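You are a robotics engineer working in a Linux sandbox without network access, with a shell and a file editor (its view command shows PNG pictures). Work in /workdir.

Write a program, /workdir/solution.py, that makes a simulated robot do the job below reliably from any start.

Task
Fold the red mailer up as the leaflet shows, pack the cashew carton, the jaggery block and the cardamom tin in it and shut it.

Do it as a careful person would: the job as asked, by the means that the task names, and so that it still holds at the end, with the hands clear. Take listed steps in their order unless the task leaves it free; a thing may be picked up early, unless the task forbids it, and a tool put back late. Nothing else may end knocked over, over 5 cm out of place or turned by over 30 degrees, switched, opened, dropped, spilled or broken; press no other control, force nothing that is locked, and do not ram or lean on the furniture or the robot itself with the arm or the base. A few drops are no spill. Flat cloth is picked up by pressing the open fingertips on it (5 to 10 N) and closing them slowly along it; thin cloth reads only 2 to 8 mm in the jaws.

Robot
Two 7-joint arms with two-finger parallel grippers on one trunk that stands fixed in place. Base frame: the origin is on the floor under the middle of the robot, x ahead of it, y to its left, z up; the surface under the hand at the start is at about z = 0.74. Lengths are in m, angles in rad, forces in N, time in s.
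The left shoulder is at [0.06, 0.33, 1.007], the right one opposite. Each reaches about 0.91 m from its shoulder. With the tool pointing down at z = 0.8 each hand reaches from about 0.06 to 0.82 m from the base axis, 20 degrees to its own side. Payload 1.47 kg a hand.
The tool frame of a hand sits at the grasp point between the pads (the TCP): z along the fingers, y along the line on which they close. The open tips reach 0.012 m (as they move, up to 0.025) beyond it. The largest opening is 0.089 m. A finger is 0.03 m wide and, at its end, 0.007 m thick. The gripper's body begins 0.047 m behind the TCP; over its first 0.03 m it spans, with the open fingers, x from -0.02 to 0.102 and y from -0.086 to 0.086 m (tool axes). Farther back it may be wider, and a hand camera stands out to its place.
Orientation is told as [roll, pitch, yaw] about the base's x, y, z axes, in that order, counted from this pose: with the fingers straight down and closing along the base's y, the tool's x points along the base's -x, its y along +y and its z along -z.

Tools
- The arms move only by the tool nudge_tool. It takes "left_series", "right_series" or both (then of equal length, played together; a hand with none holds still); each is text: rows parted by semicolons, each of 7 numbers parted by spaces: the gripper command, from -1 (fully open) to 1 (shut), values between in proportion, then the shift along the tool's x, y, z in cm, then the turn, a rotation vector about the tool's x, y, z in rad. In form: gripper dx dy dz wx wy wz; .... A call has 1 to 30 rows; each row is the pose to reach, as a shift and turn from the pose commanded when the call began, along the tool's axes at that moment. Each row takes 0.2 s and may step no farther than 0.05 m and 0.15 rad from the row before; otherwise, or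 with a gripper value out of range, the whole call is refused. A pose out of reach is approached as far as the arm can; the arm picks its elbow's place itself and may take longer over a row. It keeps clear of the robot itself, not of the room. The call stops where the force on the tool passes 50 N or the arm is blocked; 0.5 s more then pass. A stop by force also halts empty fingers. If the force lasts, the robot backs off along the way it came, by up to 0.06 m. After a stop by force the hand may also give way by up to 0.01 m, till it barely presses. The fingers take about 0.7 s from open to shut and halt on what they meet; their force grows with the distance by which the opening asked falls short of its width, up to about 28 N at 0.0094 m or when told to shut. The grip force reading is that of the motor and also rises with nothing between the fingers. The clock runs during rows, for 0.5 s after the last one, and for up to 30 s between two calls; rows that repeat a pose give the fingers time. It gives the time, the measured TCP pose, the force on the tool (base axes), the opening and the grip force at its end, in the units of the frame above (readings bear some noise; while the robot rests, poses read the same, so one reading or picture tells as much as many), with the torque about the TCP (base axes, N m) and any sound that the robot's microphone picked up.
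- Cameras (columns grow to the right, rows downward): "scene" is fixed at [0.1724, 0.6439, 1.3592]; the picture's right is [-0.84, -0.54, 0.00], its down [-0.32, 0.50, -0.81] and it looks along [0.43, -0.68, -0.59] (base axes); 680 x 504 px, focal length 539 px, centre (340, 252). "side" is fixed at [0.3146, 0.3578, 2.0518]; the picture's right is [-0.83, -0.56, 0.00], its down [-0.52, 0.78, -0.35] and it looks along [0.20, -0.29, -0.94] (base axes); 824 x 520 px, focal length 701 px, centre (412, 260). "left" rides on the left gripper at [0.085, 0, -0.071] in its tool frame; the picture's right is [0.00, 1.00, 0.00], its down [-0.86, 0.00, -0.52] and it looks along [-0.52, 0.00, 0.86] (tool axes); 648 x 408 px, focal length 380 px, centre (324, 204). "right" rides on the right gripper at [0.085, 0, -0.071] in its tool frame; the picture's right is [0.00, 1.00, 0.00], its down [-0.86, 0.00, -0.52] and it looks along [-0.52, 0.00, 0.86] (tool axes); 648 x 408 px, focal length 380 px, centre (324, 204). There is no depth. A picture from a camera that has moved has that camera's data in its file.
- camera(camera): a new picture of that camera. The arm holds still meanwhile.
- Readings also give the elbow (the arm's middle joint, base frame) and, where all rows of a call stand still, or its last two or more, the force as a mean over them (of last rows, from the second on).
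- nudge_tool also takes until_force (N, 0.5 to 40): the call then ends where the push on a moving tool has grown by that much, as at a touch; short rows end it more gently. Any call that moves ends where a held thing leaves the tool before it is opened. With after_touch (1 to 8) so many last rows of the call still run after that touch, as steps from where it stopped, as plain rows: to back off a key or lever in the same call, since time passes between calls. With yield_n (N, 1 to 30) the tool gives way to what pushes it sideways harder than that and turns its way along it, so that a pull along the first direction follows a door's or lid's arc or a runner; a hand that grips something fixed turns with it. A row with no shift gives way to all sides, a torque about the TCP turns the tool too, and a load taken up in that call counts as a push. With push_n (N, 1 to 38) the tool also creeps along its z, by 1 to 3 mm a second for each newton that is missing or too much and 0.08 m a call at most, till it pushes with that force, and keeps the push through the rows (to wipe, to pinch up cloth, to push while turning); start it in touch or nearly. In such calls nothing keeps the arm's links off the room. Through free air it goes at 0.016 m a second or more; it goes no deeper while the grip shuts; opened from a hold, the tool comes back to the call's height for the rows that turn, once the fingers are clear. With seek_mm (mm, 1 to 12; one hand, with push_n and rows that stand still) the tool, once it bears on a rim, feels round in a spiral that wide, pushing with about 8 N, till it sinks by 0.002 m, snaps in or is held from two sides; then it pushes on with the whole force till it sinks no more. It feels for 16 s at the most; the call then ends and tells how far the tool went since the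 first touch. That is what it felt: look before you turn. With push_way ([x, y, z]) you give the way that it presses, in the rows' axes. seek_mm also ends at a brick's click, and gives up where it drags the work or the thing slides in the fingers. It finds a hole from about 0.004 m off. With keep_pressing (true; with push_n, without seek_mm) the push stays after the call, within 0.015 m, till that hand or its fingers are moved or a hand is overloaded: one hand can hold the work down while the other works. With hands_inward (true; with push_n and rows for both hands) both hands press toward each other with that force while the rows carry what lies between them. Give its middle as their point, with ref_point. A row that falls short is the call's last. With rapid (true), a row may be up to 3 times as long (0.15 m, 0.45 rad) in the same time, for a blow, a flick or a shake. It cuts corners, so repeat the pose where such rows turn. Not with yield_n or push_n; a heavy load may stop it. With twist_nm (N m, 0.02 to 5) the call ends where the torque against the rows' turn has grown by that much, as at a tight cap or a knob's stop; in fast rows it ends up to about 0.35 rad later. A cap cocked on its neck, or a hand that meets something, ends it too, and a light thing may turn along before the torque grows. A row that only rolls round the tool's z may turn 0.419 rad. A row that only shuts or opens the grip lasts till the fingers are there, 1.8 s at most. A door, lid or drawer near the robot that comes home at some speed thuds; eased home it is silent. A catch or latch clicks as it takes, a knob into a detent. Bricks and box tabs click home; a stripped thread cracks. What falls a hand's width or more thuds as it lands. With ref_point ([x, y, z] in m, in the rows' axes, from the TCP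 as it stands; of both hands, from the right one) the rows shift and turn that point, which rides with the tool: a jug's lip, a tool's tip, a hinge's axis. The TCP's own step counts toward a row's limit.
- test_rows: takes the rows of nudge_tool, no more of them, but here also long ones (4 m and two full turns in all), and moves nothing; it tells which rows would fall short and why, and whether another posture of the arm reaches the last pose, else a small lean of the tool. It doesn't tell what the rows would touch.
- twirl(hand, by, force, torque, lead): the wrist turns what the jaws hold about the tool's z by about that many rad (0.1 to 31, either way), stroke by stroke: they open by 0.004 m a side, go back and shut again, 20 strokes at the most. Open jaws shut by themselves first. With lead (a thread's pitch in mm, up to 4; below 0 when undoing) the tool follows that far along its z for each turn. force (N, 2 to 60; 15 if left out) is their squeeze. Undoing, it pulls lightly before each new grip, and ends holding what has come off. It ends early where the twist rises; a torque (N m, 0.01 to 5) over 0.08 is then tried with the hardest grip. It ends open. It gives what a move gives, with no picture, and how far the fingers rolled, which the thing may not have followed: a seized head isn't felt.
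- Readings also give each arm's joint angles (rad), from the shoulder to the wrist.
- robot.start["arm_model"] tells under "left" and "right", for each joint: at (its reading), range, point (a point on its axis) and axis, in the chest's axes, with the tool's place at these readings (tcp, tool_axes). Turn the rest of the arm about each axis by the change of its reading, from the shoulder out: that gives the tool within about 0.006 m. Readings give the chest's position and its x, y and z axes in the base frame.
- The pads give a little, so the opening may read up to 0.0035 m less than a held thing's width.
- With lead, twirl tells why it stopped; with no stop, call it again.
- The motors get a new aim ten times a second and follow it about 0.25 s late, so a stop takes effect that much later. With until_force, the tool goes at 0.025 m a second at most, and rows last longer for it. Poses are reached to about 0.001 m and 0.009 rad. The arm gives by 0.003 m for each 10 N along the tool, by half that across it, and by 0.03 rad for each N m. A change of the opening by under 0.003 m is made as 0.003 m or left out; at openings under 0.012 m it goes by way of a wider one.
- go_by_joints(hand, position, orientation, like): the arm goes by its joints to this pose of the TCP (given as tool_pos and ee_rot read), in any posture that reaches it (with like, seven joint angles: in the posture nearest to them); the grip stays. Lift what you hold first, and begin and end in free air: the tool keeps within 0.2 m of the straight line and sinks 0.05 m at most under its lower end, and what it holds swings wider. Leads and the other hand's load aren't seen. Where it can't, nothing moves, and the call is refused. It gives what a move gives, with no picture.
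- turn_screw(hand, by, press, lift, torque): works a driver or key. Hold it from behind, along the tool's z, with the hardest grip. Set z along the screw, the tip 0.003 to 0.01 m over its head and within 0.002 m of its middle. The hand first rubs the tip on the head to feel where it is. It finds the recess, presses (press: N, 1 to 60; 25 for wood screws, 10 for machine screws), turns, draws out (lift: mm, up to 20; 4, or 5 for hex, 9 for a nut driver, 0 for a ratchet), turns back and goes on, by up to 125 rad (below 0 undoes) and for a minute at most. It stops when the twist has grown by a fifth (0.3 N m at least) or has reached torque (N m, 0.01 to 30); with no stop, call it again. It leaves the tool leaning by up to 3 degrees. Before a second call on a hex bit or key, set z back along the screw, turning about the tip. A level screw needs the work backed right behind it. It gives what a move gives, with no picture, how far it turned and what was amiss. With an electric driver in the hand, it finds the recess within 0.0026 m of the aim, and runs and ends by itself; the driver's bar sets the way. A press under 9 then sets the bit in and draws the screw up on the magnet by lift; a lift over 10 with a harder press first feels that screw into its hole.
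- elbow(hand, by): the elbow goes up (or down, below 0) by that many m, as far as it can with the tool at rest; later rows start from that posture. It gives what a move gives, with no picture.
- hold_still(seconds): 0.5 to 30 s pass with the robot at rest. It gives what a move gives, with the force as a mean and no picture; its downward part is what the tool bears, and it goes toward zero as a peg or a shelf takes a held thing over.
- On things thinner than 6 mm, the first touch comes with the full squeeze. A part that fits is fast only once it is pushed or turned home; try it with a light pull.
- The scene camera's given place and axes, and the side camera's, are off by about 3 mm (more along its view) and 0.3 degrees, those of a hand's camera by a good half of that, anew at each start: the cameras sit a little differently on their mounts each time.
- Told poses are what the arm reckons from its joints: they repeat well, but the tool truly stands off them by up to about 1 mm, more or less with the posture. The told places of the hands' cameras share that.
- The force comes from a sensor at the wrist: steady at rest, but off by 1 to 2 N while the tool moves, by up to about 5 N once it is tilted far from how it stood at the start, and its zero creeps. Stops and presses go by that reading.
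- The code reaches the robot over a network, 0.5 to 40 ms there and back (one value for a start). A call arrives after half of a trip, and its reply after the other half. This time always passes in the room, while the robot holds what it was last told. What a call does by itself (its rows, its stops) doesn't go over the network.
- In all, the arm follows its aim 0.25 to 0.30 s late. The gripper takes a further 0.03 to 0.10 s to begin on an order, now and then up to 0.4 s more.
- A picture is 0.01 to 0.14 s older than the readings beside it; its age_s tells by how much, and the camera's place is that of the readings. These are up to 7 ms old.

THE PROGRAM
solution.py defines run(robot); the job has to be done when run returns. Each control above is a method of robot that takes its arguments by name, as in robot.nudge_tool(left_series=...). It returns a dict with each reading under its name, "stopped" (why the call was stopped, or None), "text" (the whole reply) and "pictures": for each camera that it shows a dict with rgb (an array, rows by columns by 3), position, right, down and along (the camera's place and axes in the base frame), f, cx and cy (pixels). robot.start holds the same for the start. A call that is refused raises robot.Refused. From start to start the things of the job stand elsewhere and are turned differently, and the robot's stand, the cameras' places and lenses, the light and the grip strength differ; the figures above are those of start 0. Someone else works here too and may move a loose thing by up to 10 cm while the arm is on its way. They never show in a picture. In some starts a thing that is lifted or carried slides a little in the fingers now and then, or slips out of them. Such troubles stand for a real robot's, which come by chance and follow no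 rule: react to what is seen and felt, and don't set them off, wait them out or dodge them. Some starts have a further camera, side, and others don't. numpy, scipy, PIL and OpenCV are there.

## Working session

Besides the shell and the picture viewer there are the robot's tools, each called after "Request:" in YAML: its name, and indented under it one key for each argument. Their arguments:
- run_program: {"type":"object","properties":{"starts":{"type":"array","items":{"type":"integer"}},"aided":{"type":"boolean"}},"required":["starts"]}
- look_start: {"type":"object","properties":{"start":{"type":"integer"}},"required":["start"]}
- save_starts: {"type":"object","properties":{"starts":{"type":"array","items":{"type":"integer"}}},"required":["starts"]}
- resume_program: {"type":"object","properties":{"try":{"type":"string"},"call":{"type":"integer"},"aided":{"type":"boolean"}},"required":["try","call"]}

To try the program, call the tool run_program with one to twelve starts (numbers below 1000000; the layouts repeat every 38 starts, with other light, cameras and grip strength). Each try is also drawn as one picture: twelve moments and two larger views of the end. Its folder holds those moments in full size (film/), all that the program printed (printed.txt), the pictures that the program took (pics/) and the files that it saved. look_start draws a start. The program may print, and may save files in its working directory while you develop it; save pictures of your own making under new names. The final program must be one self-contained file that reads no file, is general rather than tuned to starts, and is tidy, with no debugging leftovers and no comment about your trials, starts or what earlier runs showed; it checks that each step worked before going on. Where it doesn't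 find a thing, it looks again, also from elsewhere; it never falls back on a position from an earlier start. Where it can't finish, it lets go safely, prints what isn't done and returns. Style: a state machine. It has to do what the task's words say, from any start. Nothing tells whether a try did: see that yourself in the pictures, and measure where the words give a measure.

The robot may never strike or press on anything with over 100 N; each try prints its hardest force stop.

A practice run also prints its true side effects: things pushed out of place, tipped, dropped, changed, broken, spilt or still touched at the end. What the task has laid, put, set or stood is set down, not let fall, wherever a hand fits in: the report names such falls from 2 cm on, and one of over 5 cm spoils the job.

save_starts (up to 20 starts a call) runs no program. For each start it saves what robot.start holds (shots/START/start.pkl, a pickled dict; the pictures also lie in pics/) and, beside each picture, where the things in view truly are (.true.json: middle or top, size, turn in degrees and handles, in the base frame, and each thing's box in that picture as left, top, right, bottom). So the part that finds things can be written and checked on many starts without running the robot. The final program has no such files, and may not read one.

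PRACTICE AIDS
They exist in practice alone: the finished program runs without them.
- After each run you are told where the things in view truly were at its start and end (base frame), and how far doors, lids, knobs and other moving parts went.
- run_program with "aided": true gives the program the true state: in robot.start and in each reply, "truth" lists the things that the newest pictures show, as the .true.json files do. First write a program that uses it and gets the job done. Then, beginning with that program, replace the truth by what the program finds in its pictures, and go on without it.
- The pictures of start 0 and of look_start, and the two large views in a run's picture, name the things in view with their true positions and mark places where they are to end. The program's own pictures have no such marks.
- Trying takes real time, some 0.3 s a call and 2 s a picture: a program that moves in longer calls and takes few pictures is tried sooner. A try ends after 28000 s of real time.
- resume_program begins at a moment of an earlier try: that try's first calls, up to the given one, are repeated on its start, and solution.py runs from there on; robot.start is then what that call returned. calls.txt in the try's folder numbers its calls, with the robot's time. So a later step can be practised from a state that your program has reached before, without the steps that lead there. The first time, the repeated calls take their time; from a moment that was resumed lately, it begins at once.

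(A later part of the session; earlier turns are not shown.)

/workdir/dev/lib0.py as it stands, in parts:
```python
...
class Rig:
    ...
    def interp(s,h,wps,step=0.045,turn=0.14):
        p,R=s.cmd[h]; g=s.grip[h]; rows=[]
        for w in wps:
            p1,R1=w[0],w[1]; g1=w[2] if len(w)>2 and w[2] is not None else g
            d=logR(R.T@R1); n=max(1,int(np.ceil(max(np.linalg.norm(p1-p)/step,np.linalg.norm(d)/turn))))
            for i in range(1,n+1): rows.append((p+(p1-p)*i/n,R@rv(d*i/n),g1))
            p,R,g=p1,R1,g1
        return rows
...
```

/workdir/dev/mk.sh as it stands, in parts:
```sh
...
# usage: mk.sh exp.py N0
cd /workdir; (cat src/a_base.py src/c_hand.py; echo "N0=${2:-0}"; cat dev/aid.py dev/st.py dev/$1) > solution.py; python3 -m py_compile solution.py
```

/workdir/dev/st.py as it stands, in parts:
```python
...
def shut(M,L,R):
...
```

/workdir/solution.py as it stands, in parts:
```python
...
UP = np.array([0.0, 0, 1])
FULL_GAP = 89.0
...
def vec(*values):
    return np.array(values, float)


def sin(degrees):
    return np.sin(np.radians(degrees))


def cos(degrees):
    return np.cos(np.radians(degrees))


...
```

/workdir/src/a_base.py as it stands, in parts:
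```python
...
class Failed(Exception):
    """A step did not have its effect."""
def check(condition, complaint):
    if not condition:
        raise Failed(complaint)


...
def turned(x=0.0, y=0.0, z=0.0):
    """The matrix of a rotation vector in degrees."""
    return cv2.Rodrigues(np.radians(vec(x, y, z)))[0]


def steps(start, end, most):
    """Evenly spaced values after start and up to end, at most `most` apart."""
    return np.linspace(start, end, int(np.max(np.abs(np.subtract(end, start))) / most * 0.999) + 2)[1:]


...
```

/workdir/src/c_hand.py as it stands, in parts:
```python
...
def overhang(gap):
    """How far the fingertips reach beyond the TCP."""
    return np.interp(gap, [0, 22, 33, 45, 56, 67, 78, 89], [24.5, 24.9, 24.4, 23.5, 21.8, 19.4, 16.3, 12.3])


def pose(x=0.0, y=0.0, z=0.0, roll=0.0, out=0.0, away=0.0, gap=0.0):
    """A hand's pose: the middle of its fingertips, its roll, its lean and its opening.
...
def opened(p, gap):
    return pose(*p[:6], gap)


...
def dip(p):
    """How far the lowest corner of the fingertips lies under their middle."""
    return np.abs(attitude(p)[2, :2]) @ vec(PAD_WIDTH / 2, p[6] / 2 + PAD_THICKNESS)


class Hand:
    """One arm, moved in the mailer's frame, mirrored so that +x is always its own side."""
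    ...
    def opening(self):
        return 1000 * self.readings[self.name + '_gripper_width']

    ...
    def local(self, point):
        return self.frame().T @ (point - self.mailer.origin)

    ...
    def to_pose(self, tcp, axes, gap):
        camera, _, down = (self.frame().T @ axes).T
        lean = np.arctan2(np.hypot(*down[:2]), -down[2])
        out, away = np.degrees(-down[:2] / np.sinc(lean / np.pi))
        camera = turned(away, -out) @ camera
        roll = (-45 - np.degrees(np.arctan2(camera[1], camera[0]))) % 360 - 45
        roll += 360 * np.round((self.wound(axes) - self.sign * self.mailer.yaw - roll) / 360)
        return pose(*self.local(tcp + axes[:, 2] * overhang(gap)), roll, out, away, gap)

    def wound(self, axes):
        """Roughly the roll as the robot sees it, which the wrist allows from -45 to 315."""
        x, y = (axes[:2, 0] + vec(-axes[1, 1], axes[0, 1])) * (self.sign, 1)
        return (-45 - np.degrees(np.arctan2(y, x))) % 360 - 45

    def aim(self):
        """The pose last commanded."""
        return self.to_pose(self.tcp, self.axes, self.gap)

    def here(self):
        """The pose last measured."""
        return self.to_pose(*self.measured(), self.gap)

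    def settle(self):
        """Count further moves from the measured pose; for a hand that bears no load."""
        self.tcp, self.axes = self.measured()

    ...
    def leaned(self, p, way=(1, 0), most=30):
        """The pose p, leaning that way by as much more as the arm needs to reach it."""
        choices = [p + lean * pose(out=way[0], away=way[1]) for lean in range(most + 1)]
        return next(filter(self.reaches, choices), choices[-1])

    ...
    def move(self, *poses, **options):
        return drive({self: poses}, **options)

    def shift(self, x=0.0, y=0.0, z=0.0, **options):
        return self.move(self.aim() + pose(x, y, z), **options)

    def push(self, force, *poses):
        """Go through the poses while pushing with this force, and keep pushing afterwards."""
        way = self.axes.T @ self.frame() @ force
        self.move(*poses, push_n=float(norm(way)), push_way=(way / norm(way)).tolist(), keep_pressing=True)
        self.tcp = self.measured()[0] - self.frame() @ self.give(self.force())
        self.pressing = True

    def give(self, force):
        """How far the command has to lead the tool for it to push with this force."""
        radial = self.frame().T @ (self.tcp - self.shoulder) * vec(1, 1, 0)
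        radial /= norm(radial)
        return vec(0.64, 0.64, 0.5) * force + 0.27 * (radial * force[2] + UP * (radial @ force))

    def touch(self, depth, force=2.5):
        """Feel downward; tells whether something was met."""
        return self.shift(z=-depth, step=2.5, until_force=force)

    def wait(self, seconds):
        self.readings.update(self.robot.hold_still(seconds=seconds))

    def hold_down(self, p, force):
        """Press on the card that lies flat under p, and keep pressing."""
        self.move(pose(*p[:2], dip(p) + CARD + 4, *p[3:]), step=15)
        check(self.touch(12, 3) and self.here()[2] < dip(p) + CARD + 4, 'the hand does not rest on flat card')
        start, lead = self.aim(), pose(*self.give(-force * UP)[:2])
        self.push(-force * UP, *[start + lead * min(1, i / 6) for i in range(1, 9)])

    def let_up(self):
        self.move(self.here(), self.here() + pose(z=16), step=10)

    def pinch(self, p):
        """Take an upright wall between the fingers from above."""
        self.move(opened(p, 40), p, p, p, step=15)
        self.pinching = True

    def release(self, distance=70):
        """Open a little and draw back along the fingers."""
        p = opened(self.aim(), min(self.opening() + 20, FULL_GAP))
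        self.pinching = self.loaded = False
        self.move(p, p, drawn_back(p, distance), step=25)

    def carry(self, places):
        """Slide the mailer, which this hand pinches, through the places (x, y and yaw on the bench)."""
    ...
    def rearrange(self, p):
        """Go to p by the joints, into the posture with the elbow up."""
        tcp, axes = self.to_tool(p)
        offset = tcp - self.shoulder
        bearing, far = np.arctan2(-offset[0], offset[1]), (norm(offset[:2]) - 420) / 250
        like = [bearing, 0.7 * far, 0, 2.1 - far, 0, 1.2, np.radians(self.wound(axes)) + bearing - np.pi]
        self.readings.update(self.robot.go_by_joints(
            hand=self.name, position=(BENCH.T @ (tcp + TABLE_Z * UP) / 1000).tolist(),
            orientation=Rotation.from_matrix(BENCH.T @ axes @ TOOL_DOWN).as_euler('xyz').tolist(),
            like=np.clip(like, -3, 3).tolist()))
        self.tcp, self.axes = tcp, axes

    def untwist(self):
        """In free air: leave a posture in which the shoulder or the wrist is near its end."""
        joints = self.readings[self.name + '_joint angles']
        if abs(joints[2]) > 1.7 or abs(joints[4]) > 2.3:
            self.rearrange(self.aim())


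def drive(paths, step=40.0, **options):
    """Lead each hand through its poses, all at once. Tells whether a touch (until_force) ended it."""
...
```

```bash
cd /workdir; python3 - <<'E'
import re
s=open('src/c_hand.py').read()
a=s.index("        roll = (-45 - np.degrees(np.arctan2(camera[1], camera[0]))) % 360 - 45"); b=s.index("    def aim(self):")
s=s[:a]+'''        least = self.sign * self.mailer.yaw - 45
        roll = (-90 - np.degrees(np.arctan2(camera[1], camera[0])) - least) % 360 + least
        return pose(*self.local(tcp + axes[:, 2] * overhang(gap)), roll, out, away, gap)

'''+s[b:]
s=s.replace("np.arctan2(-offset[0], offset[1])","np.arctan2(-self.sign * offset[0], offset[1])")
s=s.replace("        like = [bearing, 0.7 * far, 0, 2.1 - far, 0, 1.2, np.radians(self.wound(axes)) + bearing - np.pi]","        twist = np.radians(p[3] - self.sign * self.mailer.yaw - 180) + bearing\n        like = [bearing, 0.7 * far, 0, 2.1 - far, 0, 1.2, twist]")
open('src/c_hand.py','w').write(s)
E
cat > src/b1_model.py <<'E'


# ---------------------------------------------------------------- the mailer

HALF_DEPTH = 59.0  # from the middle of the base to the front and back creases
WALL = 68.0  # from a wall's foot to its top
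SIDE = 90.0  # the middle of a finished side wall
STRIP = 93.3  # the foot of an outer side wall
LID, LID_SIDE = 115.2, 82.2

Panel = namedtuple('Panel', 'parent hinge way outline')  # way: where it extends from its crease


def both_sides(half):
    return half + [(-x, y) for x, y in half[::-1]]


def both_ends(half):
    return half + [(x, -y) for x, y in half[::-1]]


def blank():
    """The panels of the flat mailer, parents first."""
    panels = {
        'base': Panel(None, (0, 0), (0, 1), both_sides([(93.3, -59), (93.3, 59)])),
        'front': Panel('base', (0, -59), (0, -1), both_sides([(90, -59), (90, -127), (12, -127), (3.5, -116.5)])),
        'back': Panel('base', (0, 59), (0, 1), both_sides([(90, 59), (90, 127)])),
        'lid': Panel('back', (0, 127), (0, 1), both_sides([(82.2, 127), (82.2, 242.2)])),
        'tuck': Panel('lid', (0, 242.2), (0, 1), both_sides([(77.5, 242.2), (77.5, 284), (71.6, 298.1), (57.5, 304)]))}
    ear = [(90, 62.5), (145, 62.5), (145, 110), (120, 123), (90, 124)]
    for side, sign in (('right', 1), ('left', -1)):
        for name, parent, hinge, outline in (
                ('front ear', 'front', 90, [(x, -y) for x, y in ear]),
                ('back ear', 'back', 90, ear),
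                ('wing', 'lid', 82.2, [(82.2, 129.5), (100, 135), (120, 149), (141, 177), (141, 213), (82.2, 234.5)]),
                ('wall', 'base', 93.3, both_ends([(93.3, 60.5), (161.3, 60.5)])),
                ('top', f'{side} wall', 161.3, both_ends([(161.3, 57), (168.1, 57)])),
                ('inner', f'{side} top', 168.1, both_ends([(168.1, 56), (235, 54)]))):
            panels[f'{side} {name}'] = Panel(parent, (sign * hinge, 0), (sign, 0), [(sign * x, y) for x, y in outline])
    return panels


PANELS = blank()


def along_outline(corners, spacing):
    corners = np.array(corners, float)
    return np.vstack([steps(a, b, spacing) for a, b in zip(corners, np.roll(corners, -1, 0))])


def placed(points, place):
    """Points of a thing's own plan, on the bench, when it stands at place (x, y, yaw)."""
    return np.array(points) @ turned(z=place[2])[:2, :2].T + place[:2]


class Mailer:
    """Where the mailer is believed to stand and how far its creases are folded."""

    def __init__(self):
        self.place = vec(0, 0, 0)
        self.folds = dict.fromkeys(PANELS, 0.0)

    @property
    def origin(self):
        return vec(*self.place[:2], 0)

    @property
    def yaw(self):
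        return self.place[2]


def on_lid(tilt, along, inward=0.0):
    """The y and z of a point of the lid when it has come down by `tilt` from upright."""
    return (HALF_DEPTH - along * sin(tilt) - inward * cos(tilt),
            WALL + CARD / 2 + along * cos(tilt) - inward * sin(tilt))


def on_tuck(tilt, fold, along, outward=0.0):
    """The same for a point of the tuck flap."""
    y, z = on_lid(tilt, LID)
    return (y - along * sin(tilt + fold) + outward * cos(tilt + fold),
            z + along * cos(tilt + fold) + outward * sin(tilt + fold))
E
cat > src/d_job.py <<'E'


# ---------------------------------------------------------------- folding moves

class Flap:
    """A panel as one hand folds it: by its far edge, `radius` from the crease at `hinge`.

    `way` is where the flat panel extends; `face` is how far ahead of and above the middle
    of the fingertips they meet the card.
    """

    def __init__(self, hand, hinge, way, radius, face, roll, out=0.0):
        self.hand, self.hinge, self.way, self.radius = hand, vec(*hinge, 0), vec(*way, 0), radius
        self.face, self.roll, self.out = face, roll, out

    def at(self, along, z):
        p = self.hand.leaned(pose(*(self.hinge + self.way * (along + self.face[0])), self.roll, self.out))
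        return p + pose(z=max(z, dip(p) + 2))

    def behind(self, angle):
        """The pose that pushes the panel to this angle."""
        depth, slack = np.interp(angle, [20, 90], [22, 11]), np.interp(angle, [20, 45], [3, 0])
        radius = self.radius - (depth if angle > 90 else 0)
        height = CARD / 2 + radius * sin(angle) - (depth if angle <= 90 else CARD / 2 * cos(angle))
        return self.at(radius * cos(angle) + CARD / 2 * sin(angle) + slack, height - self.face[1])

    def arc(self, start, end, pace):
        """Poses that follow the edge from where the hand is, `pace` apart."""
        first = self.hand.aim()
        return [first + pose(*self.radius * (self.way * (cos(a) - cos(start)) + UP * (sin(a) - sin(start))))
                for a in steps(start, end, np.degrees(pace / self.radius))]

    def pry(self, force, angle):
        """Push against the edge of the flat panel, and lift it to this angle by friction."""
        hand = self.hand
        for attempt in range(4):
            hand.move(self.at(self.radius + 14, 45), self.at(self.radius + 8, 15))
            hand.move(self.at(self.radius + 8, 0) + pose(z=3), step=10)
            check(hand.touch(11, 2), 'no table beside the edge')
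            hand.shift(*-4 * self.way + UP * min(0.3, hand.give(-force * self.way)[2] - 0.5), step=5)
            hand.push(-force * self.way, *[hand.aim()] * 5)
            miss = (hand.here() - self.at(self.radius, 0))[:3] @ self.way
            check(abs(miss) < 9 and hand.force() @ self.way > force / 2, 'the edge is not where it was seen')
            hand.push(-force * self.way, *self.arc(np.degrees(min(attempt, 1) * 5 / self.radius), angle, 3))
            if hand.force() @ self.way > 1.6:
                return
            self.leave(angle)
        raise Failed('the edge keeps slipping off the fingers')

    def leave(self, angle):
        self.hand.shift(*self.way * (20 + self.radius * (1 - cos(angle))))
        self.hand.settle()

    def crease(self, start, end, seconds):
        """Bend the panel well past upright and hold it there, so that it springs back less."""
        self.hand.move(*map(self.behind, [start, *steps(start, end, 6)]))
        self.hand.wait(seconds)
        self.hand.move(*map(self.behind, steps(end, 55, 9)))


def behind_ear(end, angle):
    """The pose that pushes the front (end -1) or back (end 1) ear to this angle."""
    along, height, wall = 38, 24, 80
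    return pose(SIDE + along * cos(angle) + CARD / 2 * sin(angle) + 12.7,
                end * (HALF_DEPTH + height * cos(wall) - along * sin(angle) * sin(wall) + 9 * cos(angle)),
                height * sin(wall) + along * sin(angle) * cos(wall) - 6.6,
                270, 32, -np.interp(angle, [10, 60], [0, 18]) * (end > 0))


def astride_wall(angle):
    """One finger backs the outer wall; the other rolls the inner wall over to this angle from flat."""
    along = np.interp(angle, [100, 180, 220, 245], [28, 42, 50, 62])
    top = 45 + angle / 2
    inner = STRIP + 6.8 * cos(top) + along * cos(angle) + CARD / 2 * sin(angle)
    inner += np.interp(angle, [170, 190], [PAD_THICKNESS, 0])
    outer = np.interp(angle, [100, 180, 195, 215, 240], [160, 125, 118, 100, 98])
    z = WALL + CARD / 2 + 6.8 * sin(top) + along * sin(angle) - CARD / 2 * cos(angle)
    return pose((inner + outer) / 2, -8, z, away=-5, gap=outer - inner)


def holding_wing(fold, tilt, gap=0.0):
    return pose(LID_SIDE + 42 * cos(fold), *on_lid(tilt, 72, 42 * sin(fold)),
                90 + fold, 15 * cos(fold), -15 * sin(fold) - tilt, gap)


def holding_tuck(tilt, fold, gap=0.0):
    return pose(52, *on_tuck(tilt, fold, 44), 270 - tilt - fold, 90, 0, gap)


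def astride_tuck(tilt, fold, along, lean):
    """One fingertip is on the tuck flap, that far along it, and the other one on the lid."""
    tip = vec(*on_tuck(tilt, fold, along, CARD / 2))
    across, normal = vec(cos(lean), sin(lean)), vec(cos(tilt), sin(tilt))
    gap = np.clip((on_lid(tilt, 0, -CARD / 2) - tip) @ normal / (across @ normal), 30 if fold > 90 else 55, 85)
    return pose(5, *tip + across * gap / 2 + (0, 2.6), 90, 10, -lean, gap)


def station(roll, gap=0.0):
    """Beside the mailer, where a hand can turn freely."""
    return pose(225, -40, 150, roll, gap=gap)


SIDE_VIEW = pose(125, -15, 150, 270, 25)
FRONT_VIEW = pose(100, -70, 200, 0, 0, -8)
WALL_GRIP = pose(SIDE, -8, 36, away=-5)
FLAT_PLAN = np.vstack([along_outline(panel.outline, 20) for panel in PANELS.values()])


# ---------------------------------------------------------------- the job

class Job:
    """The state machine: each state does one step, checks it and names the next state."""

    TRIES = 3
    UNDONE = {'pack': 'the goods are not all packed and the mailer is not shut',
              'fold_lid': 'the mailer is not shut', 'shut_lid': 'the mailer is not shut'}

    def __init__(self, robot):
        self.robot, self.mailer = robot, Mailer()
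        self.eyes = Eyes(robot, self.mailer)
        readings = dict(robot.start)
        self.hands = self.left, self.right = [Hand(robot, name, self.mailer, readings) for name in ('left', 'right')]
        self.goods, self.board, self.packed = {}, None, []
        self.failures = Counter()

    def run(self, state='survey'):
        while state != 'done':
            try:
                state = getattr(self, state)()
            except (Failed, self.robot.Refused) as trouble:
                print(f'{state}: {trouble}')
                self.failures[state] += 1
                self.let_go()
                if self.failures[state] >= self.TRIES:
                    print('Not done:', self.UNDONE.get(state, 'the mailer is not folded, packed or shut'))
                    return
        print('The mailer is folded, packed and shut.')

    def let_go(self):
        """Take both hands off the work and put them beside it."""
        for hand in self.hands[::-1]:
            try:
                if hand.pressing:
                    hand.let_up()
                hand.settle()
                hand.release(45)
                p = hand.aim()
                hand.move(pose(*p[:2], max(p[2], 150), *p[3:]), step=20)
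                hand.move(station(np.clip(p[3], 45, 225)))
                hand.untwist()
            except (Failed, self.robot.Refused) as trouble:
                print(f'letting go: {trouble}')

    def look(self, cameras, folds=None):
        """Measure the mailer anew, expecting these folds. Returns how far it had moved."""
        before = self.mailer.place
        self.eyes.find_mailer(cameras.split(), folds or {})
        return norm((self.mailer.place - before) * (1, 1, 2))

    def clear_path(self, plan, room, depth, yaw, most_right):
        """A way for the mailer's plan to a place that leaves `room` free of the goods board."""
        def clearance(points, place):
            return -max(cv2.pointPolygonTest(self.board, tuple(p), True) for p in placed(points, place))

        start = self.mailer.place
        least = min(12, clearance(plan, start) - 2)
        for x in np.arange(most_right, -400, -10):
            goal = vec(x, depth, yaw)
            for bulge in (0, 30, 60, 90) if clearance(room, goal) > 12 else ():
                path = [start + (goal - start) * t - vec(bulge * sin(180 * t), 0, 0) for t in steps(0, 1, 0.1)]
                if all(clearance(plan, place) > least for place in path):
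                    return path
        raise Failed('no room for the mailer beside the goods')

    def survey(self):
        self.mailer.place = vec(0, 0, 0)
        for hand in self.hands:
            hand.rearrange(pose(200, 390, 290, gap=FULL_GAP) + self.failures['survey'] * pose(-40, 50, 20))
        self.eyes.find_blank()
        self.goods, self.board = self.eyes.find_goods()
        return 'raise_front'

    def raise_front(self):
        x, y, yaw = self.mailer.place
        faces_right = yaw > 0.6 * np.degrees(np.arctan2(-x, y))
        folder, holder = self.hands[::-1] if faces_right else self.hands
        edge = Flap(folder, (-27, -HALF_DEPTH), (0, -1), WALL, (15, 0), 180)
        spot = pose(60, 22, 10, 180, 28)
        for _ in range(3):
            drive({holder: [holder.leaned(spot) + pose(50, 30, 90)], folder: [edge.at(WALL + 14, 130)]})
            if self.look('left right scene') < 15:
                break
        holder.move(holder.leaned(spot) + pose(z=25))
        holder.hold_down(holder.leaned(spot), 35)
        check(self.look(folder.name + ' scene') < 15, 'the mailer has moved')
        if self.mailer.folds['front'] < 16:
            edge.pry(10.5, 50)
            edge.leave(50)
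        wall = Flap(folder, (55, -HALF_DEPTH), (0, -1), WALL, (15, 0), 180)
        folder.move(wall.at(WALL + 8, 45), wall.at(WALL + 8, 4), step=20)
        wall.crease(20, 140, 8 + 8 * self.failures['raise_front'])
        folder.move(pose(55, -90, 110, 180), pose(70, -10, 210, 180))
        holder.let_up()
        holder.move(pose(170, 60, 170, 180, 10))
        self.look('left right', {'front': 78})
        check(self.mailer.folds['front'] > 62, 'the front wall does not stay up')
        return 'square_up'

    def square_up(self):
        """Slide the mailer by its front wall to where both hands can work on it."""
        hand, place = self.left, self.mailer.place
        depth = max(np.clip(place[1], 480, 510), placed(FLAT_PLAN, place)[:, 1].min() + 55)
        room = np.vstack([FLAT_PLAN, [(275, -20), (275, 0), (275, 20)]])
        path = self.clear_path(FLAT_PLAN, room, depth, 0, -110)
        grip = pose(25, -HALF_DEPTH, 35, 90)
        drive({hand: [grip + pose(0, -9, 60, gap=60)], self.right: [pose(240, 0, 170, 150)]})
        hand.move(grip + pose(0, -9, gap=60), step=20)
        hand.pinch(grip)
        check(1.5 < hand.opening() < 6, 'the front wall is not between the fingers')
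        self.right.move(self.right.to_pose(vec(150, 450, 200), turned(z=-180) @ np.diag([1, -1, -1]), 0))
        hand.carry(path)
        hand.release(75)
        return 'raise_back'

    def raise_back(self):
        left, right = self.hands
        edge = Flap(left, (108, HALF_DEPTH), (0, 1), 167, (PAD_THICKNESS, 0), 290)
        spot = right.leaned(pose(20, 10, 10, 90, 22, gap=30), (1, 0))
        drive({left: [pose(170, 60, 190, 270, 15)], right: [spot + pose(60, 0, 110)]})
        left.untwist()
        self.look('left right scene')
        if self.mailer.folds['back'] + self.mailer.folds['lid'] / 2 < 20:
            right.move(spot + pose(z=25))
            right.hold_down(spot, 28)
            left.move(edge.at(185, 120))
            edge.pry(8.5, 42)
            left.move(*[p + pose(roll=-12, out=8) * min(1, i / 4) for i, p in enumerate(edge.arc(40, 80, 10))])
            left.move(*edge.arc(80, 20, 25))
            left.settle()
            right.let_up()
        else:
            left.move(pose(200, 250, 190, 278, 8), edge.at(185, 60))
        right.move(pose(152, -5, 45, 90, 40), pose(152, -8, 30, 180, 45))
        right.settle()
        right.hold_down(pose(150, -15, 0, 180, 45), 20)
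        Flap(left, (106, HALF_DEPTH), (0, 1), 169, (11.5, 8), 278, 8).crease(20, 145, 8 + 8 * self.failures['raise_back'])
        right.let_up()
        drive({right: [pose(160, -10, 110, 180, 45), pose(120, -3, 110, 90, 22)],
               left: [pose(200, 160, 140, 270), pose(200, 0, 150, 270, 25), SIDE_VIEW]})
        self.look('left scene', {'back': 73, 'lid': 8})
        check(self.mailer.folds['back'] > 60, 'the back wall does not stay up')
        return 'fold_left_ears'

    def hold_base(self, hand, roll, force):
        spot = hand.leaned(pose(25, -3, 10, roll, 22, gap=30), (1, 0))
        hand.move(spot + pose(z=85), spot + pose(z=25), step=30)
        hand.settle()
        hand.hold_down(spot, force)

    def fold_ears(self, hand):
        """Bend both ears of this side in until they stay there; the other hand holds the base."""
        ears = {f'{hand.name} back ear': 1, f'{hand.name} front ear': -1}
        for seconds in (4, 10):
            for end in [end for name, end in ears.items() if self.mailer.folds[name] < 72]:
                start = behind_ear(end, 0)
                hand.move(pose(200, 0, 110, 270, 32), start + pose(55, 25 * end, 60), start + pose(10, 22 * end),
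                          *[behind_ear(end, angle) for angle in np.linspace(0, 158, 12)])
                hand.wait(seconds)
                hand.move(*[behind_ear(end, angle) for angle in (125, 92, 60)], behind_ear(end, 60) + pose(50, 0, 70))
            hand.move(SIDE_VIEW)
            self.look('left right', dict.fromkeys(ears, 86))
            if all(self.mailer.folds[name] >= 72 for name in ears):
                return
        raise Failed('an ear does not stay in')

    def fold_left_ears(self):
        self.hold_base(self.right, 90, 18)
        self.fold_ears(self.left)
        self.right.let_up()
        self.right.move(pose(25, -3, 100, 90, 22), station(90), station(270))
        return 'fold_right_ears'

    def fold_right_ears(self):
        self.hold_base(self.left, 270, 28)
        self.fold_ears(self.right)
        return 'raise_right_wall'

    def raise_strip(self, hand):
        """Pry the inner wall off the table, pinch it and haul the outer wall up by it."""
        def hauling(angle, gap=0.0):
            return pose(94 + 74 * cos(angle), -8, 30 + 71 * sin(angle), away=-angle / 18, gap=gap)

        folds = self.mailer.folds
        wall, top, inner = (f'{hand.name} {name}' for name in ('wall', 'top', 'inner'))
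        if folds[wall] > 25:
            return
        if folds[top] + folds[inner] < 35:
            edge = Flap(hand, (163, 0), (1, 0), 72, (15, 0), 90)
            hand.move(station(hand.aim()[3]), station(90))
            edge.pry(9.5, 45)
            hand.move(pose(200, 0, 50, 90), pose(168, 0, 50, 90), step=12)
            hand.move(pose(240, 0, 50, 90), pose(240, 0, 85, 90))
        hand.move(pose(183, -8, 85, gap=70))
        hand.settle()
        hand.move(pose(183, -8, 30, gap=70), hauling(0, 20), hauling(0), hauling(0), step=25)
        check(1.5 < hand.opening() < 8, 'the inner wall is not between the fingers')
        hand.move(*map(hauling, steps(0, 82, 8)))
        hand.move(hauling(82, 40), hauling(55, 60), hauling(55, 60) + pose(z=55), pose(190, -60, 170))

    def roll_wall(self, hand, halfway=lambda: None):
        """Roll the inner wall over the ears and squeeze it until its tabs click into their slots."""
        hand.move(pose(250, -8, 140, 15, 0, -5, 65), pose(250, -8, 55, 15, 0, -5, 65), pose(170, -8, 80, 5, 0, -5, 65),
                  *map(astride_wall, np.linspace(100, 200, 11)))
        halfway()
        hand.clicks = 0
        hand.move(*map(astride_wall, steps(200, 245, 4.5)))
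        for gap, z in ((30, 10), (21, 12), (9, 14), (0, 14)):
            hand.move(*[pose(95.3 - max(gap + 2, 10.5) / 2, -8, z, away=-5, gap=gap)] * 2, step=2)
        if hand.clicks < 2:
            hand.move(pose(86, -8, 14, away=-5, gap=24), pose(86, 14, 22, away=-20, gap=24),
                      *[pose(90.5, 14, 20, away=-20, gap=8)] * 2)
            for force in range(8, 57, 8):
                lead = hand.give(vec(1, 0, -force)) * vec(0.7, 0.6, 1)
                hand.move(pose(91.5, 14, 15, away=-20, gap=8) + pose(*lead), step=2)
                if hand.clicks >= 2 or hand.force()[2] > 36:
                    break
            hand.move(pose(SIDE, 14, 18, away=-20, gap=13))
        p = opened(hand.aim(), 36)
        if hand.clicks < 2:
            p += pose(-15, gap=35)
        hand.move(p, p, pose(p[0], -8, 100, away=-5, gap=p[6]), step=25)
        check(hand.clicks >= 2, f'the tabs of the {hand.name} wall did not click home')

    def raise_right_wall(self):
        if not self.left.pressing:
            self.hold_base(self.left, 270, 28)
        self.raise_strip(self.right)
        self.left.let_up()
        self.left.move(pose(20, -3, 110, 270, 22), pose(0, -10, 170, 270, 10))
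        self.look('left right', {'right wall': 37, 'right top': 20, 'right inner': 10})
        check(self.mailer.folds['right wall'] > 25, 'the right wall did not come up')
        return 'close_right_wall'

    def close_right_wall(self):
        """The left hand draws the ears down, which stands both end walls up, while the right one rolls."""
        hand = self.left

        def draw(gap, depth, force):
            hand.move(opened(hand.aim(), gap) - pose(z=depth), step=1)
            hand.push(-force * UP, *[hand.aim()] * 4)

        hand.move(pose(-SIDE, 0, 150, 270, gap=72), pose(-SIDE, 0, 95, 270, gap=72))
        hand.settle()
        hand.move(pose(-SIDE, 0, 78, 270, gap=72), step=10)
        check(hand.touch(15, 3), 'the fingers did not meet the ears')
        draw(72, 0, 9)
        draw(48, 4, 7)
        self.roll_wall(self.right, lambda: draw(26, 6, 9))
        self.right.move(FRONT_VIEW + pose(60))
        hand.let_up()
        hand.move(pose(-60, 0, 130, 270), SIDE_VIEW)
        return 'slide_over'
E
echo
```

```text
(no output)
```

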